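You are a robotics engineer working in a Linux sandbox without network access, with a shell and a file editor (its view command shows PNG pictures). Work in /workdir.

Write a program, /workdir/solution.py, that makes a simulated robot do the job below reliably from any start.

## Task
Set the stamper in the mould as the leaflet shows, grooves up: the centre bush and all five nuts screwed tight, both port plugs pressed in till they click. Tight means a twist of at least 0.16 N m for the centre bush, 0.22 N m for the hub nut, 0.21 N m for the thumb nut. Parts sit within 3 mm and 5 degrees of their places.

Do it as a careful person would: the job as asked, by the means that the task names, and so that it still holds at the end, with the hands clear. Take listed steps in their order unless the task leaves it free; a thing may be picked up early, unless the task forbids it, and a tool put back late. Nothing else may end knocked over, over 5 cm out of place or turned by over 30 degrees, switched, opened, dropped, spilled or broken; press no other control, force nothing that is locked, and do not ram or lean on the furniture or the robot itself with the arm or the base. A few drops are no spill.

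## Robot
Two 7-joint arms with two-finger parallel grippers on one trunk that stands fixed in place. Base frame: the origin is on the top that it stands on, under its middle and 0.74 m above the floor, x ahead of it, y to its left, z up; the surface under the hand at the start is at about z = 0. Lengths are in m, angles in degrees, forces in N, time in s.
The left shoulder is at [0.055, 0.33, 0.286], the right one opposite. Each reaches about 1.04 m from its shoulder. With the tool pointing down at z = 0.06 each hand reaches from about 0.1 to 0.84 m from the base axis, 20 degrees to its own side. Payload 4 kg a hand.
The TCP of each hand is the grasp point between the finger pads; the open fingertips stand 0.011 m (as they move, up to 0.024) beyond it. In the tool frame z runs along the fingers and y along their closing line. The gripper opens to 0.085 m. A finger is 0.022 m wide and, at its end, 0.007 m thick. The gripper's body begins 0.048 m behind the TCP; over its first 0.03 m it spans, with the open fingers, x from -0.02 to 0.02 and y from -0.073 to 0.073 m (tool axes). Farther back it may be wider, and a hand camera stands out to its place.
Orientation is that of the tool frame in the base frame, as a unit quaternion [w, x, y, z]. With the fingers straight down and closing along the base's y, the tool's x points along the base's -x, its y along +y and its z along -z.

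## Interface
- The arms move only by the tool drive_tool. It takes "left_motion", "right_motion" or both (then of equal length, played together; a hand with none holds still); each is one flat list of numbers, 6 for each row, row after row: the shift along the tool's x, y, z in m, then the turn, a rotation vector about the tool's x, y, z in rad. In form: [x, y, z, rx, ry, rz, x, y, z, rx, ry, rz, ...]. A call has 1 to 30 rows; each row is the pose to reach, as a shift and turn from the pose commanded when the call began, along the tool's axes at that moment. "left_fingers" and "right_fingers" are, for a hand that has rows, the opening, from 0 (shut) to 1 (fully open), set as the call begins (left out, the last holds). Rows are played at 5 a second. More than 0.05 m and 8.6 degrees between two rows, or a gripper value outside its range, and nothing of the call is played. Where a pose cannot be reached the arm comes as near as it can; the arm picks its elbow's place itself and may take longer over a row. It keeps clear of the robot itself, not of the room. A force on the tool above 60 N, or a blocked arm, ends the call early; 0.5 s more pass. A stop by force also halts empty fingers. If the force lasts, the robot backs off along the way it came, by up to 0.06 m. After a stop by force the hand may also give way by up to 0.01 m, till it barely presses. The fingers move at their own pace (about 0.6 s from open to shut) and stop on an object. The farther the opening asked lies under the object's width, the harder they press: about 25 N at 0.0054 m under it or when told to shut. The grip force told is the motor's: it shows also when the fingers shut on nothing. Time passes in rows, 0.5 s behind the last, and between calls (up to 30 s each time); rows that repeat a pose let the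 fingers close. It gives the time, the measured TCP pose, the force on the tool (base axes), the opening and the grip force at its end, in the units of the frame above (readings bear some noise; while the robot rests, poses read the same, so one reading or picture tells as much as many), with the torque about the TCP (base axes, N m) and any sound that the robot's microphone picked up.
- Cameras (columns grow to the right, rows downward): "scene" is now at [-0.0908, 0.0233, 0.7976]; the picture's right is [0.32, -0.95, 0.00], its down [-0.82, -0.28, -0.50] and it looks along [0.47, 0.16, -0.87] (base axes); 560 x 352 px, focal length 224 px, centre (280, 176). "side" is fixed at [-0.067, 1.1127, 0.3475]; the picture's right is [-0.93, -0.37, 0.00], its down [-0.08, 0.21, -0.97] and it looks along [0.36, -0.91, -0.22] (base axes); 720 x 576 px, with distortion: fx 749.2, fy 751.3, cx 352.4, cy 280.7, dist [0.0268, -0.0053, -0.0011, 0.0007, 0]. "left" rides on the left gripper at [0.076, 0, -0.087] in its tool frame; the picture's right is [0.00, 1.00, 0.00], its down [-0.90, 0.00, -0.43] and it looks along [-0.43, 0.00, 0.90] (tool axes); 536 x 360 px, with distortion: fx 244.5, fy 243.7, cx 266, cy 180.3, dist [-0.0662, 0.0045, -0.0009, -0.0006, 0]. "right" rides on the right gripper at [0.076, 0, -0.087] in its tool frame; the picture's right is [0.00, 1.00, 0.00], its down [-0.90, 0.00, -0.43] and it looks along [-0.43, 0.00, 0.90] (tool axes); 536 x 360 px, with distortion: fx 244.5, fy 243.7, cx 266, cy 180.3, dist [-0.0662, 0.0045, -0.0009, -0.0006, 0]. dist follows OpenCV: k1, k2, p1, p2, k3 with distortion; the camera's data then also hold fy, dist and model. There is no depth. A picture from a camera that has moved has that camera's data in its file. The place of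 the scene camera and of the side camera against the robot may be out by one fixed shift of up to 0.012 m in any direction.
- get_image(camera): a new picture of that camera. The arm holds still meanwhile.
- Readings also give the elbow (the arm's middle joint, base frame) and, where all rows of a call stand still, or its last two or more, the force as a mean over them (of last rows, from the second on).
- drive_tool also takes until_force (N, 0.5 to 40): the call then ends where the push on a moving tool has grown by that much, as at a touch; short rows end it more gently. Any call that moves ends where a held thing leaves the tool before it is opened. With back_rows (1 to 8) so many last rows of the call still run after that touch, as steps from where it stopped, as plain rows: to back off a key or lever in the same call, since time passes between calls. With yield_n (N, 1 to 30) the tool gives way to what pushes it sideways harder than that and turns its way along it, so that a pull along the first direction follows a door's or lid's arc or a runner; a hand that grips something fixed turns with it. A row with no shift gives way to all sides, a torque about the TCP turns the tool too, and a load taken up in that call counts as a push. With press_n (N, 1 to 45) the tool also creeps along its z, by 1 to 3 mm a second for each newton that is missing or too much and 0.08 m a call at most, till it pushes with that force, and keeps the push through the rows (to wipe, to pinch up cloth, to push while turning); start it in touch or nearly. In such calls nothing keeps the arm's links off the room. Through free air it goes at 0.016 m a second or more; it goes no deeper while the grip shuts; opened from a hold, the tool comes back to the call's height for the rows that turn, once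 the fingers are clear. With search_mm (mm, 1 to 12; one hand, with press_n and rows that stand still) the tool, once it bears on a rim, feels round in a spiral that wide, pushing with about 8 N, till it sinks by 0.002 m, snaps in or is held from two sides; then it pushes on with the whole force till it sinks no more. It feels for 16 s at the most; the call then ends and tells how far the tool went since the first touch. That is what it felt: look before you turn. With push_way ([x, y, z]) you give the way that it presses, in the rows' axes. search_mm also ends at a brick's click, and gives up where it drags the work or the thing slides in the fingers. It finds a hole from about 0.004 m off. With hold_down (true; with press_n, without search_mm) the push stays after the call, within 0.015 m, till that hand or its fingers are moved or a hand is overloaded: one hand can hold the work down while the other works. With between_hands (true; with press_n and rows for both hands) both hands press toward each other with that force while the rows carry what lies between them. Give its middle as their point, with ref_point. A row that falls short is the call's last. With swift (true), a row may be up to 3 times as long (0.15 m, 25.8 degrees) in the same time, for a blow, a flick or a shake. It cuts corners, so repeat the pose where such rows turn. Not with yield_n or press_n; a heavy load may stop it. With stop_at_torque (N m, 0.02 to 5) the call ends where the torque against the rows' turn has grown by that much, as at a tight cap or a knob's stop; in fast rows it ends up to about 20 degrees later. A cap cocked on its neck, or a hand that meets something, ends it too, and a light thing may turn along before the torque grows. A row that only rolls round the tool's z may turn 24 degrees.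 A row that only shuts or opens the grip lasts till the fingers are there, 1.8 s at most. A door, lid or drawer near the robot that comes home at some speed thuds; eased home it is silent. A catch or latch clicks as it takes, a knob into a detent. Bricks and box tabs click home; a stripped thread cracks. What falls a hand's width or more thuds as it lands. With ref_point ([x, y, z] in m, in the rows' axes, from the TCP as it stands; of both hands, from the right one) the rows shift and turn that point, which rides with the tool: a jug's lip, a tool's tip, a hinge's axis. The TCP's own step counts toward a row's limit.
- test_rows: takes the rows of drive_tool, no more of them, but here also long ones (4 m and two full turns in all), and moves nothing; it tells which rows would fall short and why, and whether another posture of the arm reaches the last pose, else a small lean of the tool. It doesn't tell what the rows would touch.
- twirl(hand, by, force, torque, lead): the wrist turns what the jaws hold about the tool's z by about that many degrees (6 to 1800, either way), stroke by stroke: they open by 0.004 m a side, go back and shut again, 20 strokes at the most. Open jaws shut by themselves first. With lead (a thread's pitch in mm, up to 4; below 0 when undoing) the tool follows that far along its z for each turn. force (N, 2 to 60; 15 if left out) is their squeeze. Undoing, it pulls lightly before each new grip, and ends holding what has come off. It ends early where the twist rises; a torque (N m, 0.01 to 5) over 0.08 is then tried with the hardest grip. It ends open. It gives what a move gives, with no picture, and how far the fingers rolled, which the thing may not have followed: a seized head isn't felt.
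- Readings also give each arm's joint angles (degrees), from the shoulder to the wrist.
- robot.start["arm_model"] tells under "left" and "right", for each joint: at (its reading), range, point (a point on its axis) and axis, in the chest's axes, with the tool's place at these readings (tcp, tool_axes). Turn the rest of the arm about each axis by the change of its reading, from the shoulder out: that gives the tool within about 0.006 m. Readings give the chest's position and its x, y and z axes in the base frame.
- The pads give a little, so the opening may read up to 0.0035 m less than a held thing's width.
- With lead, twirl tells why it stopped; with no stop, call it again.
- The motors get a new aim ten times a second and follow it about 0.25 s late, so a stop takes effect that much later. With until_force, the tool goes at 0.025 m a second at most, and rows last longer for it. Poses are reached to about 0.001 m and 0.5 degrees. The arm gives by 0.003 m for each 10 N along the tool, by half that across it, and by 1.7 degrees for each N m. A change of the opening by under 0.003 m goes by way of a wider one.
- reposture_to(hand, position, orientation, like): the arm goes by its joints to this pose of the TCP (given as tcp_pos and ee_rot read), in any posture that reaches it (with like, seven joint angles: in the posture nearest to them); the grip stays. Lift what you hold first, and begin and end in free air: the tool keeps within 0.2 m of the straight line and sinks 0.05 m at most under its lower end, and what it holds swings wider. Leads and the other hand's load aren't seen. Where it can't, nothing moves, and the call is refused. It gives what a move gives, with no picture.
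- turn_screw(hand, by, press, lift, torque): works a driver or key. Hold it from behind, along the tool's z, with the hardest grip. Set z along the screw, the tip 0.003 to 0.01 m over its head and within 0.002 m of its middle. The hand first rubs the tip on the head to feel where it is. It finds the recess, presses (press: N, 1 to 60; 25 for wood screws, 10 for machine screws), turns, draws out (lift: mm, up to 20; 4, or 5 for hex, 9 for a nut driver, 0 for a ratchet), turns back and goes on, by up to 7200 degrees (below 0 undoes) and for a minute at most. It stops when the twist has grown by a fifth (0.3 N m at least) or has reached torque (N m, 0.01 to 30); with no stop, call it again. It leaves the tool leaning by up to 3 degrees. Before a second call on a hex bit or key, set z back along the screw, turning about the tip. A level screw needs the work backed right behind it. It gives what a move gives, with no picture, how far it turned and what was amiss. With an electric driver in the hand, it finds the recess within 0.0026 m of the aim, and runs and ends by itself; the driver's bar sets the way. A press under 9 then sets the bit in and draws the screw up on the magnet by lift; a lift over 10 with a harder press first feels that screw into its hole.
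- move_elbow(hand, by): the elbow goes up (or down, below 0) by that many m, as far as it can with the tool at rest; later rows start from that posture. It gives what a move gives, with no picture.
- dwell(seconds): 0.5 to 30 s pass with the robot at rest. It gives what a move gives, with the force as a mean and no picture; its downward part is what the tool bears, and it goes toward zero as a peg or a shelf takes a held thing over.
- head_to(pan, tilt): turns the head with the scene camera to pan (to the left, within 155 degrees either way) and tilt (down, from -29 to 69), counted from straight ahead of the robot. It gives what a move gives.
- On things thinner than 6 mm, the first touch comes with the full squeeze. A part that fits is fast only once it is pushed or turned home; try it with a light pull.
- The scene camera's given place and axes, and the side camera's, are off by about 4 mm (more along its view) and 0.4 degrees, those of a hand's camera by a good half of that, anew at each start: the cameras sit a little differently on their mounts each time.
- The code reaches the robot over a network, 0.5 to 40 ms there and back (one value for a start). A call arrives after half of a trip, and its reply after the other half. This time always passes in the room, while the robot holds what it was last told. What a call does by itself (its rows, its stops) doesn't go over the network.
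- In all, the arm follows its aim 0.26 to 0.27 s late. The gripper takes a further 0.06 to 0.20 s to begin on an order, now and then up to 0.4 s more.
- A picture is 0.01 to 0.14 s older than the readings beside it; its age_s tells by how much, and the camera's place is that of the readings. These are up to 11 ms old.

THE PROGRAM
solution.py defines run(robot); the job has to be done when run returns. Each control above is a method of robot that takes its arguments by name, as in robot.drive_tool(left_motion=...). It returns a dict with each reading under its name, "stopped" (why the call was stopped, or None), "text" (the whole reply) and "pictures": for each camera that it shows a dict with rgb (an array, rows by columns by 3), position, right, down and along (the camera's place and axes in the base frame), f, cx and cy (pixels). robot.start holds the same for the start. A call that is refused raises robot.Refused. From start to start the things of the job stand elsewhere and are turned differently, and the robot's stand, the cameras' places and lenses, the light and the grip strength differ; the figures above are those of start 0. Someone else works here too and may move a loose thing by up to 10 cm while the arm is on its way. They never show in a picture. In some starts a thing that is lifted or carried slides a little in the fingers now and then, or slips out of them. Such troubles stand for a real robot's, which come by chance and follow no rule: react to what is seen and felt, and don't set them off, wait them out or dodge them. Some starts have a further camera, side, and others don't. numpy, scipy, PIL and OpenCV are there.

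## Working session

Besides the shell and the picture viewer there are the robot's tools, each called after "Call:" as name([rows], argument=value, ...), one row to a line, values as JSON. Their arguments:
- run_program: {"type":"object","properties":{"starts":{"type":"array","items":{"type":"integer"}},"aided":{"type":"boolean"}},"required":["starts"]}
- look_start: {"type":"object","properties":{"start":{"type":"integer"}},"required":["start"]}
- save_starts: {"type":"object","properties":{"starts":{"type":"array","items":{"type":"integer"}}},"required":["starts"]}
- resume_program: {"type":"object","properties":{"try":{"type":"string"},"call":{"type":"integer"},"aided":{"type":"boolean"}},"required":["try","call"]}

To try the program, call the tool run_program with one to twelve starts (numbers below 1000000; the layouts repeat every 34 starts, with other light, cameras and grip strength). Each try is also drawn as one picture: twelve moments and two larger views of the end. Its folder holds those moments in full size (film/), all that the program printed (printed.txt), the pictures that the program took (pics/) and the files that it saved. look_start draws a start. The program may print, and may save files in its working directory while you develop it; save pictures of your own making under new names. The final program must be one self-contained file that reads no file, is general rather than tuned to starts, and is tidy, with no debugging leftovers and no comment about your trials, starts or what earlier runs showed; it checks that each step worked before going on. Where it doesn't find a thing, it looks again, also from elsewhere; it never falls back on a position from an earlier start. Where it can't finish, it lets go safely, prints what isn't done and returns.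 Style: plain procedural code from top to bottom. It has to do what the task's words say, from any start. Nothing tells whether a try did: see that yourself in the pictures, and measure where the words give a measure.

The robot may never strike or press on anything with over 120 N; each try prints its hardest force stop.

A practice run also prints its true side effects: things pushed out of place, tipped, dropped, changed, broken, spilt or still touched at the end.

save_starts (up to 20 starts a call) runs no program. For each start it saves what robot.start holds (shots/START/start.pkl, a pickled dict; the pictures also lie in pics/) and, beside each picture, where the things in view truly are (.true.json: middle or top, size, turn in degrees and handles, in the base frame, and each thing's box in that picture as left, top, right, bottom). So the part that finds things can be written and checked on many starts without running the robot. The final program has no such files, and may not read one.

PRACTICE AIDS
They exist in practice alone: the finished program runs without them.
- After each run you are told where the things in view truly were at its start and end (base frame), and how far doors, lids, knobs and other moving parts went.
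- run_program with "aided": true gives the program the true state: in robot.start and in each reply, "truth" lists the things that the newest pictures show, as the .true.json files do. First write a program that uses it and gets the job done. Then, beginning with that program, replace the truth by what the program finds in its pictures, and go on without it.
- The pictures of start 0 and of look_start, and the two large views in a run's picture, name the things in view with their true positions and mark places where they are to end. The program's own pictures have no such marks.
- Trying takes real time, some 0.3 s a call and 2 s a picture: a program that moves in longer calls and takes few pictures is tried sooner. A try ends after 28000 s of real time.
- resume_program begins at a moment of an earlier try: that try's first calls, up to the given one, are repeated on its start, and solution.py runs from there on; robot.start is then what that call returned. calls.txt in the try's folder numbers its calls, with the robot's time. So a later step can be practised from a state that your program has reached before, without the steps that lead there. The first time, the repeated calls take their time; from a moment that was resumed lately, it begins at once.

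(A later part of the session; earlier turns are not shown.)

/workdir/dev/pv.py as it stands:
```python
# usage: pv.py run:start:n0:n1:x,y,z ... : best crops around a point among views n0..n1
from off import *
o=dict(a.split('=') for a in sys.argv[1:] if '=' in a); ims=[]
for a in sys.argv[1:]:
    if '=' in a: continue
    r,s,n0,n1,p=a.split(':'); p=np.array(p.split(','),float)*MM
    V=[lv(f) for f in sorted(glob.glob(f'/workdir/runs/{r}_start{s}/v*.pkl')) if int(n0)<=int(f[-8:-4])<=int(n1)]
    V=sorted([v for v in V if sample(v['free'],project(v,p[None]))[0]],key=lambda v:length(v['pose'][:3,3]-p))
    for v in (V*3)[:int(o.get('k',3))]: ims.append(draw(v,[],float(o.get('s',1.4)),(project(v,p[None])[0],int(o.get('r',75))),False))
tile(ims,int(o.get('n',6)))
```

Call:
run_program(starts=[101,103,104,105,106,107], aided=true)

```text
start 101: the program ran to its end; ended at 1383 s after 846 calls; force stops 0; side effects: none; picture: runs/033_start101/film.png
truly, at the start (base frame, m): guide pillar middle [0.212, 0.203, 0.053], turned 82.0 degrees; guide pillar middle [0.203, 0.143, 0.053], turned 82.0 degrees; nickel stamper middle [0.397, 0.187, 0.051], turned 117.0 degrees; centre pin middle [0.195, 0.084, 0.042], turned 82.0 degrees; clamp ring middle [0.442, -0.484, 0.031], turned -91.0 degrees; spacer sleeve middle [0.155, 0.16, 0.042], turned 82.0 degrees; spacer sleeve middle [0.148, 0.111, 0.042], turned 82.0 degrees; spacer sleeve middle [0.141, 0.061, 0.042], turned 82.0 degrees; spacer sleeve middle [0.135, 0.012, 0.042], turned 82.0 degrees; centre bush middle [0.187, 0.014, 0.053], turned 82.0 degrees; hub nut middle [0.255, -0.436, 0.033], turned -11.0 degrees; thumb nut middle [0.205, -0.406, 0.034], turned 90.0 degrees; thumb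 nut middle [0.205, -0.456, 0.034], turned 90.0 degrees; thumb nut middle [0.205, -0.506, 0.034], turned 90.0 degrees; thumb nut middle [0.204, -0.556, 0.034], turned 90.0 degrees; red port plug middle [0.359, -0.621, 0.017], turned 77.0 degrees
truly, at the end (base frame, m): guide pillar middle [0.444, -0.035, 0.055], turned 23.0 degrees; guide pillar middle [0.444, -0.304, 0.055], turned -129.0 degrees; nickel stamper middle [0.397, 0.187, 0.051], turned 117.0 degrees; centre pin middle [0.196, 0.084, 0.042], turned 82.0 degrees; clamp ring middle [0.442, -0.484, 0.031], turned -91.0 degrees; spacer sleeve middle [0.277, -0.088, 0.044], turned 112.0 degrees; spacer sleeve middle [0.441, -0.252, 0.044], turned 102.0 degrees; spacer sleeve middle [0.277, -0.252, 0.044], turned 56.0 degrees; spacer sleeve middle [0.441, -0.088, 0.044], turned 120.0 degrees; centre bush middle [0.188, 0.014, 0.053], turned 82.0 degrees; hub nut middle [0.255, -0.436, 0.033], turned -11.0 degrees; thumb nut middle [0.205, -0.406, 0.034], turned 90.0 degrees; thumb nut middle [0.205, -0.456, 0.034], turned 90.0 degrees; thumb nut middle [0.205, -0.506, 0.034], turned 90.0 degrees; thumb nut middle [0.204, -0.556, 0.034], turned 90.0 degrees; red port plug middle [0.782, 0.218, 0.011], turned -176.0 degrees
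The stamper is set.

start 103: the program ran to its end; ended at 1723 s after 992 calls; force stops 0; side effects: none; picture: runs/033_start103/film.png
truly, at the start (base frame, m): guide pillar middle [0.258, 0.482, 0.053], turned 81.0 degrees; guide pillar middle [0.249, 0.423, 0.053], turned 81.0 degrees; nickel stamper middle [0.421, 0.343, 0.051], turned 87.0 degrees; centre pin middle [0.239, 0.364, 0.042], turned 81.0 degrees; clamp ring middle [0.433, -0.243, 0.031], turned -90.0 degrees; spacer sleeve middle [0.201, 0.441, 0.042], turned 81.0 degrees; spacer sleeve middle [0.193, 0.392, 0.042], turned 81.0 degrees; spacer sleeve middle [0.185, 0.342, 0.042], turned 81.0 degrees; spacer sleeve middle [0.177, 0.293, 0.042], turned 81.0 degrees; centre bush middle [0.236, 0.283, 0.053], turned -11.0 degrees; hub nut middle [0.233, -0.234, 0.033], turned 85.0 degrees; thumb nut middle [0.186, -0.18, 0.034], turned 85.0 degrees; thumb nut middle [0.182, -0.229, 0.034], turned 85.0 degrees; thumb nut middle [0.177, -0.279, 0.034], turned 85.0 degrees; thumb nut middle [0.173, -0.329, 0.034], turned 85.0 degrees; red port plug middle [0.414, -0.421, 0.017], turned -57.0 degrees
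truly, at the end (base frame, m): guide pillar middle [0.443, 0.165, 0.055], turned -15.0 degrees; guide pillar middle [0.444, -0.105, 0.055], turned -25.0 degrees; nickel stamper middle [0.421, 0.343, 0.051], turned 87.0 degrees; centre pin middle [0.239, 0.364, 0.042], turned 81.0 degrees; clamp ring middle [0.433, -0.243, 0.031], turned -90.0 degrees; spacer sleeve middle [0.277, 0.113, 0.044], turned -81.0 degrees; spacer sleeve middle [0.442, -0.051, 0.044], turned 5.0 degrees; spacer sleeve middle [0.277, -0.052, 0.044], turned 143.0 degrees; spacer sleeve middle [0.442, 0.112, 0.044], turned 153.0 degrees; centre bush middle [0.236, 0.283, 0.053], turned -11.0 degrees; hub nut middle [0.233, -0.234, 0.033], turned 85.0 degrees; thumb nut middle [0.186, -0.18, 0.034], turned 85.0 degrees; thumb nut middle [0.182, -0.229, 0.034], turned 85.0 degrees; thumb nut middle [0.177, -0.279, 0.034], turned 85.0 degrees; thumb nut middle [0.173, -0.329, 0.034], turned 85.0 degrees; red port plug middle [0.789, -0.472, 0.011], turned 177.0 degrees
The stamper is set.

start 104: the program ran to its end; ended at 3111 s after 1744 calls; force stops 0; side effects: none; picture: runs/033_start104/film.png
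truly, at the start (base frame, m): guide pillar middle [0.202, 0.264, 0.053], turned 112.0 degrees; guide pillar middle [0.224, 0.208, 0.053], turned 112.0 degrees; nickel stamper middle [0.484, 0.18, 0.051], turned 86.0 degrees; centre pin middle [0.246, 0.152, 0.042], turned 112.0 degrees; clamp ring middle [0.476, -0.513, 0.031], turned -89.0 degrees; spacer sleeve middle [0.173, 0.199, 0.042], turned 112.0 degrees; spacer sleeve middle [0.192, 0.152, 0.042], turned 112.0 degrees; spacer sleeve middle [0.21, 0.106, 0.042], turned 112.0 degrees; spacer sleeve middle [0.229, 0.059, 0.042], turned 112.0 degrees; centre bush middle [0.273, 0.088, 0.053], turned 112.0 degrees; hub nut middle [0.292, -0.436, 0.033], turned 91.0 degrees; thumb nut middle [0.239, -0.387, 0.034], turned 91.0 degrees; thumb nut middle [0.24, -0.437, 0.034], turned 91.0 degrees; thumb nut middle [0.241, -0.487, 0.034], turned 91.0 degrees; thumb nut middle [0.242, -0.537, 0.034], turned 91.0 degrees; red port plug middle [0.414, -0.345, 0.017], turned -42.0 degrees
truly, at the end (base frame, m): guide pillar middle [0.444, -0.035, 0.055], turned -4.0 degrees; guide pillar middle [0.444, -0.305, 0.055], turned -58.0 degrees; nickel stamper middle [0.484, 0.18, 0.051], turned 86.0 degrees; centre pin middle [0.244, 0.152, 0.042], turned 112.0 degrees; clamp ring middle [0.476, -0.513, 0.031], turned -89.0 degrees; spacer sleeve middle [0.277, -0.088, 0.044], turned 79.0 degrees; spacer sleeve middle [0.441, -0.251, 0.044], turned 153.0 degrees; spacer sleeve middle [0.277, -0.252, 0.044], turned 100.0 degrees; spacer sleeve middle [0.441, -0.088, 0.044], turned 112.0 degrees; centre bush middle [0.273, 0.088, 0.053], turned 112.0 degrees; hub nut middle [0.281, -0.479, 0.033], turned 90.0 degrees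; thumb nut middle [0.239, -0.387, 0.034], turned 91.0 degrees; thumb nut middle [0.24, -0.437, 0.034], turned 91.0 degrees; thumb nut middle [0.241, -0.487, 0.034], turned 91.0 degrees; thumb nut middle [0.242, -0.537, 0.034], turned 91.0 degrees; red port plug middle [0.314, -0.035, 0.031], turned -71.0 degrees
The stamper is set.

start 105: the program ran to its end; ended at 988 s after 600 calls; force stops 0; side effects: none; picture: runs/033_start105/film.png
truly, at the start (base frame, m): guide pillar middle [0.302, 0.169, 0.053], turned 90.0 degrees; guide pillar middle [0.302, 0.109, 0.053], turned 90.0 degrees; nickel stamper middle [0.45, 0.049, 0.051], turned 91.0 degrees; centre pin middle [0.302, 0.049, 0.042], turned 90.0 degrees; clamp ring middle [0.424, -0.607, 0.031], turned -81.0 degrees; spacer sleeve middle [0.252, 0.119, 0.042], turned 90.0 degrees; spacer sleeve middle [0.252, 0.069, 0.042], turned 90.0 degrees; spacer sleeve middle [0.252, 0.019, 0.042], turned 90.0 degrees; spacer sleeve middle [0.251, -0.031, 0.042], turned 90.0 degrees; centre bush middle [0.303, -0.021, 0.053], turned 90.0 degrees; hub nut middle [0.212, -0.561, 0.033], turned 104.0 degrees; thumb nut middle [0.149, -0.525, 0.034], turned 104.0 degrees; thumb nut middle [0.162, -0.574, 0.034], turned 104.0 degrees; thumb nut middle [0.174, -0.622, 0.034], turned 104.0 degrees; thumb nut middle [0.186, -0.671, 0.034], turned 104.0 degrees; red port plug middle [0.121, -0.715, 0.011], turned -88.0 degrees
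truly, at the end (base frame, m): 
The stamper is set.

start 106: the program ran to its end; ended at 1096 s after 641 calls; force stops 0; side effects: none; picture: runs/033_start106/film.png
truly, at the start (base frame, m): guide pillar middle [0.185, 0.176, 0.053], turned 104.0 degrees; guide pillar middle [0.199, 0.118, 0.053], turned 104.0 degrees; nickel stamper middle [0.421, 0.042, 0.051], turned 76.0 degrees; centre pin middle [0.214, 0.06, 0.042], turned 104.0 degrees; clamp ring middle [0.441, -0.616, 0.031], turned -90.0 degrees; spacer sleeve middle [0.148, 0.115, 0.042], turned 104.0 degrees; spacer sleeve middle [0.161, 0.067, 0.042], turned 104.0 degrees; spacer sleeve middle [0.173, 0.018, 0.042], turned 104.0 degrees; spacer sleeve middle [0.185, -0.03, 0.042], turned 104.0 degrees; centre bush middle [0.233, 0.01, 0.053], turned 85.0 degrees; hub nut middle [0.272, -0.605, 0.033], turned 120.0 degrees; thumb nut middle [0.207, -0.496, 0.034], turned 95.0 degrees; thumb nut middle [0.212, -0.546, 0.034], turned 95.0 degrees; thumb nut middle [0.216, -0.596, 0.034], turned 95.0 degrees; thumb nut middle [0.22, -0.646, 0.034], turned 95.0 degrees; red port plug middle [0.195, -0.307, 0.017], turned 13.0 degrees
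truly, at the end (base frame, m): guide pillar middle [0.444, -0.134, 0.055], turned -104.0 degrees; guide pillar middle [0.444, -0.405, 0.055], turned -172.0 degrees; nickel stamper middle [0.421, 0.042, 0.051], turned 76.0 degrees; centre pin middle [0.214, 0.06, 0.042], turned 104.0 degrees; clamp ring middle [0.441, -0.616, 0.031], turned -90.0 degrees; spacer sleeve middle [0.277, -0.188, 0.044], turned 117.0 degrees; spacer sleeve middle [0.441, -0.352, 0.044], turned 34.0 degrees; spacer sleeve middle [0.276, -0.352, 0.044], turned 109.0 degrees; spacer sleeve middle [0.441, -0.188, 0.044], turned 46.0 degrees; centre bush middle [0.233, 0.01, 0.053], turned 85.0 degrees; hub nut middle [0.272, -0.605, 0.033], turned 120.0 degrees; thumb nut middle [0.207, -0.496, 0.034], turned 95.0 degrees; thumb nut middle [0.212, -0.546, 0.034], turned 95.0 degrees; thumb nut middle [0.216, -0.596, 0.034], turned 95.0 degrees; thumb nut middle [0.22, -0.646, 0.034], turned 95.0 degrees; red port plug middle [0.789, 0.101, 0.011], turned -4.0 degrees
The stamper is set.

start 107: the program ran to its end; ended at 1778 s after 1093 calls; force stops 0; side effects: none; picture: runs/033_start107/film.png
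truly, at the start (base frame, m): guide pillar middle [0.28, 0.5, 0.053], turned 82.0 degrees; guide pillar middle [0.272, 0.44, 0.053], turned 82.0 degrees; nickel stamper middle [0.471, 0.432, 0.051], turned 93.0 degrees; centre pin middle [0.264, 0.381, 0.042], turned 82.0 degrees; clamp ring middle [0.448, -0.21, 0.031], turned -87.0 degrees; spacer sleeve middle [0.224, 0.457, 0.042], turned 82.0 degrees; spacer sleeve middle [0.217, 0.408, 0.042], turned 82.0 degrees; spacer sleeve middle [0.21, 0.358, 0.042], turned 82.0 degrees; spacer sleeve middle [0.203, 0.308, 0.042], turned 82.0 degrees; centre bush middle [0.256, 0.311, 0.053], turned 82.0 degrees; hub nut middle [0.241, -0.361, 0.033], turned 58.0 degrees; thumb nut middle [0.232, -0.151, 0.034], turned 93.0 degrees; thumb nut middle [0.235, -0.201, 0.034], turned 93.0 degrees; thumb nut middle [0.237, -0.251, 0.034], turned 93.0 degrees; thumb nut middle [0.24, -0.3, 0.034], turned 93.0 degrees; red port plug middle [0.189, -0.154, 0.017], turned -129.0 degrees
truly, at the end (base frame, m): guide pillar middle [0.444, 0.215, 0.055], turned -48.0 degrees; guide pillar middle [0.444, -0.054, 0.055], turned -37.0 degrees; nickel stamper middle [0.471, 0.432, 0.051], turned 93.0 degrees; centre pin middle [0.264, 0.381, 0.042], turned 82.0 degrees; clamp ring middle [0.448, -0.21, 0.031], turned -87.0 degrees; spacer sleeve middle [0.277, 0.162, 0.044], turned -48.0 degrees; spacer sleeve middle [0.441, -0.002, 0.044], turned 49.0 degrees; spacer sleeve middle [0.277, -0.002, 0.044], turned 17.0 degrees; spacer sleeve middle [0.441, 0.162, 0.044], turned 76.0 degrees; centre bush middle [0.256, 0.311, 0.053], turned 82.0 degrees; hub nut middle [0.241, -0.361, 0.033], turned 58.0 degrees; thumb nut middle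 [0.232, -0.151, 0.034], turned 93.0 degrees; thumb nut middle [0.235, -0.201, 0.034], turned 93.0 degrees; thumb nut middle [0.237, -0.251, 0.034], turned 93.0 degrees; thumb nut middle [0.24, -0.3, 0.034], turned 93.0 degrees; red port plug middle [0.787, -0.392, 0.011], turned 177.0 degrees
The stamper is set.
```

```bash
cd /workdir; for s in 101 103 104 105 106 107; do echo "== $s"; dev/B 033_start$s 100 4000 | sed -E 's/ +/ /g' | awk '/DROP|FAILED|drag|MISS|no\(/' | cut -c1-150 | head -32; done
```

```text
== 101
170: [#106 0.36 427,-101,69 t38/38 e1] l-18>z28 p.54 MISS
680: [#415 0.85 559,164,11 t89/90 e1] l9>z11 p.87 m.76 held m.76 put DROP
742: scan [#460 0.90 785,216,11 t90/90 e3] dragF uncF
763: no(#473 0.60) scan no(#490 0.68) scan scan scan no(#739 0.45) no(#752 0.20) FAILED the red plug is nowhere within sight and reach
== 103
527: [#327 0.86 513,-429,12 t91/90 e1] r-29>z11 p.78 m.49 held m.50 put DROP
==pillar (85, -135) r65>z11 p.82 m.51 held m.49 put DROP
775: scan [#466 0.94 710,-470,11 t90/90 e1] R30>z10 p.48e5 MISS
900: [#517 1.04 415,-420,17 t1/0 e1] r-54>z11 p.84 m.87 held m.96 put DROP
956: scan [#562 0.85 780,-473,12 t92/90 e2] dragT
1015: [#580 0.81 791,-471,11 t91/90 e2] dragF uncF
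1028: [#590 0.58 772,-479,22 t15/90 e22] R-31>z18 p.50e21 MISS
1056: no(#604 0.58) scan scan no(#634 0.56) scan scan no(#763 0.39) FAILED the red plug is nowhere within sight and reach
1485: [#860 0.87 582,370,11 t89] l-29>z11 p.88 m.73 held m.77 put DROP
1528: scan no(-) scan [#933 0.81 673,400,11 t87] L-10>z11 p.73 m.73 held m.73 put
== 104
463: [#292 0.81 424,372,11 t90/90 e1] l-25>z11 p.65e5 MISS
490: [#312 0.80 420,372,11 t90/90 e1] l-25>z11 p.64e4 m.54 held m.58 put DROP
884: [#503 0.88 320,208,12 t91/90 e1] r4>z11 p.86 m.79 held m.80 put DROP
941: scan [#550 0.83 771,-610,12 t94/90 e2] dragT
991: no() scan scan scan [#705 0.81 772,-609,11 t91/90 e3] dragT
1248: no() scan scan scan [#867 0.86 774,-608,12 t92/90 e4] dragT
1543: no() scan scan scan [#1044 0.90 774,-606,11 t91/90 e4] uncF dragT
1850: no() scan scan scan [#1232 0.88 774,-606,12 t92/90 e4] dragT
2190: no() scan scan scan [#1393 0.88 774,-604,12 t92/90 e4] dragT
2457: [#1409 0.90 769,-604,11 t91/90 e3] uncF dragT
2472: no() scan scan [#1448 0.89 763,-596,12 t93/90 e3] dragT
2552: no() scan [#1472 0.91 749,-592,12 t92/90 e3] dragT
2608: no() scan [#1501 0.89 733,-590,12 t93/90 e1] R-14>z11 p.80 m.68 held noput noput m.70 m.68 put
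== 105
==sleeve (-82, 82) l-50>z9 p.90 m1.02 held m.83 put DROP
== 106
==sleeve (82, 82) r-0>z28 p1.02 MISS
==sleeve (-82, -82) l-55>z9 p.80 m.67 held m.86 put DROP
==pillar (85, 135) l-55>z11 p.74 m.62 held m.62 put DROP
==pillar (85, -135) l-60>z11 p.72 m.55 held m.68 put DROP
745: [#438 0.91 178,-128,11 t89/90 e1] l4>z11 p.89 m.73 held m.71 put DROP
803: scan no(#477 0.86) scan scan scan no(#602 0.40) FAILED the red plug is nowhere within sight and reach
== 107
548: [#336 1.02 189,-155,17 t0/0 e1] dragT
648: [#383 0.89 396,-383,11 t91/90 e1] r-2>z11 p.87 m.67 held m.76 put DROP
706: scan [#432 0.84 789,-392,11 t91/90 e2] dragF uncF
735: no(#441 0.71) scan scan scan no(#605 0.42) scan [#645 0.62 772,-402,19 t13/90 e20] R-37>z18 p.45e20 MISS
1069: [#657 0.64 773,-402,19 t19/90 e19] R-32>z18 p.53e20 MISS
1086: [#673 0.67 770,-403,21 t15/90 e22] R-31>z18 p.55e23 MISS
1101: [#689 0.66 772,-402,22 t19/90 e22] uncF dragT
1115: [#702 0.65 771,-402,20 t32/90 e21] dragT
1136: [#722 0.65 770,-403,22 t15/90 e23] R-31>z18 p.53e23 MISS
1166: [#738 0.61 771,-403,22 t18/90 e22] uncF dragT
1186: no(#760 0.57) scan scan scan scan no(#901 0.49) no(#914 0.45) FAILED the red plug is nowhere within sight and reach
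1564: [#985 0.89 358,303,11 t90] l5>z11 p.83 m.73 held m.76 put DROP
```

```bash
cd /workdir; dev/T 033_start104 960 1030 log 200 30; dev/T 033_start104 960 1030 rd 150 16;  dev/T 033_start104 1500 1545 rd 150 16; dev/T 033_start103 990 1016 rd 150 16; dev/B 033_start103 1520 1700; cd dev; python3 pv.py 033:104:530:552:771,-610,11 033:103:550:563:780,-473,11 033:103:570:581:790,-471,11 033:106:465:478:789,101,11 k=3 r=70 s=1.4 n=6
```

```text
 965 927 sweep_part -> red plug #550 c=[771.4 -610.1 12.1] tilt 94/90 err=[1.4 -0.1 1.1] 0.83/94/0 0.83/93/0 0.79/66/30 0.78/67/32 0.72/80/33
 965 927 examine -> True c=[771.4 -610.1 12.1] tilt 94/90 err=[1.4 -0.1 1.1]
 965 927 seek -> True
 965 944 drag c=[771.4 -610.1 12.1] tilt 94/90 err=[1.4 -0.1 1.1]
 985 955 ! #553 stopped in (right hand): TOUCH
 990 957 before rise p=[752.7 -612.1 41.9] F=[-2.5 -3. 7.5] M=[-12. -6. -1.] gap=0.0 g=16.7
 991 958 drag -> True
 991 958 seek red plug
 991 959 examine -> False None
 991 964 scan -> 0 views
543 963.4 drive_ r travel<go_to_best p [718.5,-621.7,106.8] F [1.0,-0.8,0.5] M [-0.01,0.02,0.02] gap 85.1 J [-24,55,17,63,-42,53,-110] 
546 964.6 drive_ r travel<go_to_best p [718.7,-622.0,106.7] F [-0.3,0.8,-0.1] M [0.01,0.01,0.0] gap 85.1 J [-24,55,17,62,-42,53,-110] 
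549 965.8 drive_ r travel<go_to_best p [718.9,-622.1,107.0] F [0.6,-0.9,-0.7] M [-0.02,0.03,0.01] gap 85.1 J [-24,55,17,62,-42,53,-110] 
552 985.3 drive_ r travel<go_to_best p [751.4,-616.8,70.3] F [0.2,-0.8,-0.5] M [0.0,0.03,0.0] gap 0.0 J [-17,60,23,61,-43,46,-128] 
553 988.1 drive_ r lower<drag p [751.9,-617.1,41.0] F [-0.5,-0.5,-0.1] M [0.0,-0.02,0.0] gap 0.0 J [-18,62,22,62,-44,44,-126] stopped in (right hand):
554 989.2 drive_ r drag p [752.3,-617.0,41.0] F [-1.8,1.8,5.8] M [0.08,-0.05,0.05] gap 0.0 J [-18,62,21,62,-44,43,-126] 
556 990.5 drive_ r glide<drag p [751.9,-611.6,41.8] F [-2.5,-3.0,7.5] M [-0.12,-0.06,-0.01] gap 0.0 J [-17,61,22,63,-44,42,-126] 
557 991.9 drive_ r glide<rise p [753.4,-606.1,76.9] F [-1.2,0.6,0.2] M [0.0,-0.01,-0.01] gap 0.0 J [-16,59,23,62,-43,46,-129] 
559 1012.5 drive_ r park<travel p [-13.5,-740.8,254.0] F [0.4,-0.1,0.5] M [-0.01,0.0,-0.01] gap 0.0 J [-85,18,20,96,-6,67,6] 
561 1016.4 drive_ l travel<go_to_best p [469.3,284.1,248.4] F [0.0,-0.2,0.3] M [0.02,-0.01,0.03] gap 84.9 J [-17,6,-24,117,2,36,2] 
562 1020.9 drive_ l travel<go_to_best p [523.2,-333.1,240.0] F [-0.9,-0.9,-0.3] M [0.0,0.03,-0.01] gap 84.9 J [49,62,-30,25,26,71,0] 
565 1025.8 drive_ l park<travel p [454.3,368.3,243.0] F [0.2,0.9,0.4] M [-0.02,-0.01,0.0] gap 84.9 J [-25,5,-19,117,1,39,3] 
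566 1029.5 drive_ l park<travel p [-15.2,744.7,246.8] F [-0.9,-0.6,0.4] M [-0.01,0.01,0.03] gap 84.9 J [-83,19,24,96,-8,67,9] 
853 1500.8 drive_ l travel<go_to_best p [7.2,425.3,256.7] F [-0.2,-0.2,-0.6] M [0.02,0.0,-0.02] gap 84.9 J [-133,-3,-12,126,0,82,1] 
855 1519.9 repost r straighten<travel<go_to_best<look_at p [-14.1,-743.9,248.6] F [-0.5,-0.3,0.8] M [0.0,-0.03,-0.02] gap 85.0 J [-98,18,3,95,-1,66,1]
858 1522.7 drive_ l park<travel p [-13.6,743.2,250.3] F [0.0,0.4,0.0] M [0.02,-0.02,0.01] gap 84.9 J [-118,20,-24,95,9,67,-8] 
860 1527.4 drive_ r travel<go_to_best p [718.0,-619.0,107.0] F [-0.6,-0.4,-0.1] M [0.02,0.0,-0.01] gap 85.0 J [-29,54,5,62,-30,50,-117] 
863 1528.7 drive_ r travel<go_to_best p [718.6,-620.3,107.1] F [-0.1,0.1,1.2] M [0.0,-0.01,0.03] gap 85.0 J [-29,55,5,62,-30,50,-117] 
866 1529.9 drive_ r travel<go_to_best p [718.6,-620.2,107.2] F [0.4,-0.2,-0.3] M [-0.01,0.04,-0.01] gap 85.0 J [-29,55,5,62,-30,50,-117] 
869 1536.8 drive_ r travel<go_to_best p [755.3,-612.8,70.2] F [-0.1,0.5,0.1] M [-0.01,0.03,0.0] gap 0.0 J [-21,59,13,60,-31,43,-134] 
870 1539.5 drive_ r lower<drag p [756.3,-613.4,43.0] F [-0.4,-0.6,0.6] M [0.0,-0.03,-0.01] gap 0.0 J [-22,61,12,61,-32,41,-133] stopped in (right hand
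871 1540.6 drive_ r drag p [756.6,-613.5,42.9] F [-1.7,1.0,5.4] M [-0.03,-0.03,-0.03] gap 0.0 J [-22,61,12,61,-32,40,-133] 
873 1542.0 drive_ r glide<drag p [754.4,-605.8,41.8] F [-1.9,-1.5,5.2] M [-0.04,-0.04,0.0] gap 0.0 J [-21,60,12,63,-32,39,-133] 
874 1543.3 drive_ r glide<rise p [754.9,-603.8,77.8] F [0.0,-0.2,-0.2] M [0.02,0.03,0.0] gap 0.0 J [-20,58,13,61,-32,43,-135] 
564 1000.5 drive_ r travel<go_to_best p [353.7,-357.0,95.1] F [-0.5,0.5,-0.4] M [-0.04,0.0,0.01] gap 0.2 J [-4,34,9,110,-10,60,-2] 
565 1006.2 drive_ r travel<go_to_best p [761.6,-483.9,72.6] F [0.3,0.3,0.0] M [-0.02,-0.02,0.02] gap 0.2 J [4,58,40,73,-59,45,-127] 
566 1009.2 drive_ r lower<drag p [761.9,-485.6,42.7] F [0.8,-0.1,0.9] M [-0.01,-0.02,0.0] gap 0.2 J [3,60,38,73,-61,42,-125] stopped in (right hand): 
567 1010.4 drive_ r drag p [761.8,-485.5,42.3] F [-2.0,0.1,6.2] M [0.0,0.02,-0.01] gap 0.2 J [3,60,37,74,-62,42,-124] 
569 1014.3 drive_ r glide<drag p [747.3,-533.6,37.7] F [0.3,0.1,-0.3] M [0.0,-0.01,0.02] gap 0.2 J [-3,60,36,73,-62,43,-120] 
570 1015.7 drive_ r glide<rise p [748.2,-532.6,78.0] F [0.5,0.2,0.5] M [-0.02,-0.02,-0.02] gap 0.2 J [-2,57,38,72,-59,47,-123] 
put DROP
1528: scan no(-) scan [#933 0.81 673,400,11 t87] L-10>z11 p.73 m.73 held m.73 put
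1656: [#957 0.87 358,500,11 t90] l-40>z18 p.92 m.81 held m.71 m.68
```

View /tmp/m.png

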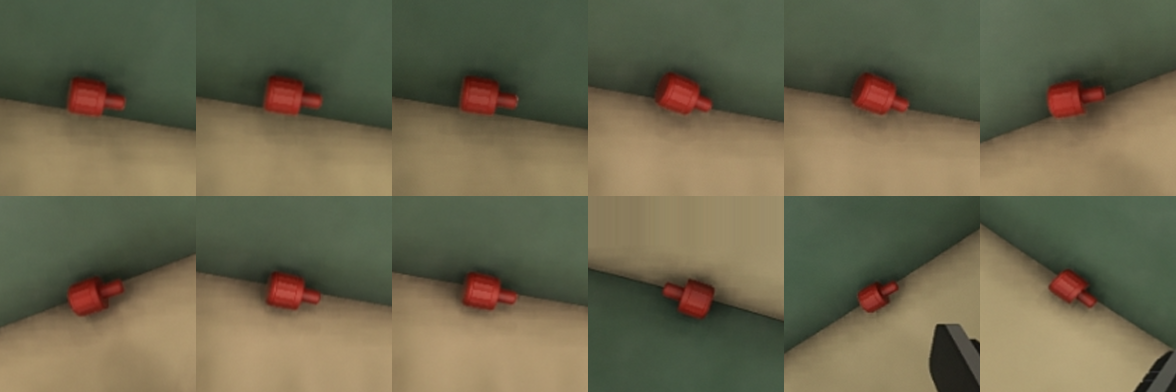

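```bash
cd /workdir; ls; ls keep dev; wc -l src/*.py; diff -r keep/src_031 src | head -300
```

```text
dev
keep
pics
runs
shots
solution.py
src
start0
dev:
B
E
EE
F
L
P
S
T
ba0.py
blue.py
build.sh
cal14.pkl
col0.py
cr.py
drop.py
ed.py
eps.py
ev.py
fit0.py
geo.py
h_base.py
lay.py
leaflet.png
lib0.py
mont.py
moulds.pkl
mv.py
off.py
ortho.py
plug.py
pv.py
show.sh
sol.py
st.py
t1.py
t10.py
t11.py
t12.py
t13.py
t14.py
t15.py
t16.py
t17.py
t18.py
t19.py
t2.py
t20.py
t21.py
t22.py
t23.py
t3.py
t4.py
t5.py
t6.py
t7.py
t8.py
t9.py
v.py
wall.py
x1.py
x2.py
x3.py

keep:
solution_025.py
solution_028.py
solution_029.py
solution_031.py
src_025
src_028
src_029
src_031
  275 src/1_models.py
  393 src/2_motion.py
  540 src/3_vision.py
  201 src/4_finding.py
  484 src/5_handling.py
   97 src/6_job.py
 1990 total
diff -r keep/src_031/1_models.py src/1_models.py
27a28
> WALL = 425  # behind the mould's middle
diff -r keep/src_031/2_motion.py src/2_motion.py
18,19c18,19
<         # Behind the mat is a wall; beside it stand other benches.
<         around = [block((425, 900), (-1500, 1500), (0, 2000))]
---
>         # Behind the mat is the foot of the wall; beside it stand other benches.
>         around = [block((WALL, 900), (-1500, 1500), (0, 40))]
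91,92c91,92
< def body_clearance(hand, poses, points, elbows):
<     """For each pose, how far the points that ride with the tool keep from the robot itself and the window sill."""
---
> def clearances(hand, poses, points, elbows):
>     """How far the points that ride with the tool keep, at each pose, from the robot itself, the wall and its sill."""
97a98
>     gaps = [np.min([distance_to_rod(points, a, b) - radius for a, b, radius in rods], 0)]
99,100c100,102
<         rods.append((*placed(state['mould']['pose'], block(580, (-1500, 1500), 330)), 0.2))
<     return np.min([distance_to_rod(points, a, b).min(-1) - radius for a, b, radius in rods], 0)
---
>         x, _, z = np.moveaxis(placed(inverse(state['mould']['pose']), points), -1, 0)
>         gaps += [WALL * MM + 0.003 - x - 0.1 * z.clip(0, 0.15), np.hypot(x - 0.58, z - 0.33) - 0.2]
>     return np.min(gaps, -1)
114c116
<         clearance = body_clearance(hand, poses[able], points[::3], elbows[able])
---
>         clearance = clearances(hand, poses[able], points[::3], elbows[able]).min(0)
160c162
<     Those that leave the arm's easy reach or come near the robot itself are last or, if choosy, left out.
---
>     Those that leave the arm's easy reach or come near the robot or the wall are last or, if choosy, left out.
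180,183c182,186
<         clearance = body_clearance(hand, path, points, elbows)
<         easy = slack.min() >= min(-3, slack[0] - 1) and clearance.min() >= min(0.03, *clearance[[0, -1]] - 0.004)
<         if easy or not choosy:
<             found.append((in_rows(path, 0.4 if load else 1), np.inf if easy else min(clearance.min(), 0.03)))
---
>         room = clearances(hand, path, points, elbows)
>         least, wanted = room.min(1), np.minimum(0.03, room[:, [0, -1]].min(1) - 0.004)
>         easy = slack.min() >= min(-3, slack[0] - 1) and all(least >= wanted)
>         if easy or not choosy and all(least[1:] >= np.minimum(0, wanted[1:])):
>             found.append((in_rows(path, 0.4 if load else 1), easy + min(0, *least - wanted)))
diff -r keep/src_031/4_finding.py src/4_finding.py
188a189,190
>         if not views:
>             continue
diff -r keep/src_031/5_handling.py src/5_handling.py
201c201,205
<     pose, score = match([view], model_of(part), view['tool'] @ part['in hand'], spread, view['tool'] @ shift(z=0.012))
---
>     model, pads, guess = model_of(part), view['tool'] @ shift(z=0.012), view['tool'] @ part['in hand']
>     pose, score = match([view], model, guess, spread, pads)
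>     if part['kind'] == 'pillar' and tip > 10 and score <= FAIR_MATCH:
>         swung = pads @ turn('y', [-70, -50, -30, 30, 50, 70]) @ inverse(pads) @ guess
>         pose, score = best_first(match([view], model, guess, (3, 0, 3, 0, 9, 0), pads) for guess in swung)[0]
294a299,306
> def socketed(hand):
>     """Whether the held part resists a small step sideways, as it does in a hole."""
>     start = state[hand]['pose'].copy()
>     stop = glide(hand, start @ shift(y=0.005), 0.0007, until_force=4)
>     glide(hand, start, 0.002)
>     return bool(stop)
> 
> 
314c326,328
<         if short < max(0.6 * depth, 0.003 * ('sank' in str(stop)), 0.008 * (not depth)):
---
>         down = short < max(0.6 * depth, 0.003 * ('sank' in str(stop)), 0.008 * (not depth))
>         # A pillar may swing in the fingers by its weight, so far that it comes down beside its hole without a touch.
>         if down and (part['kind'] != 'pillar' or not depth or socketed(hand)):
diff -r keep/src_031/6_job.py src/6_job.py
90c90
<     except (RuntimeError, robot.Refused) as trouble:
---
>     except Exception as trouble:
```

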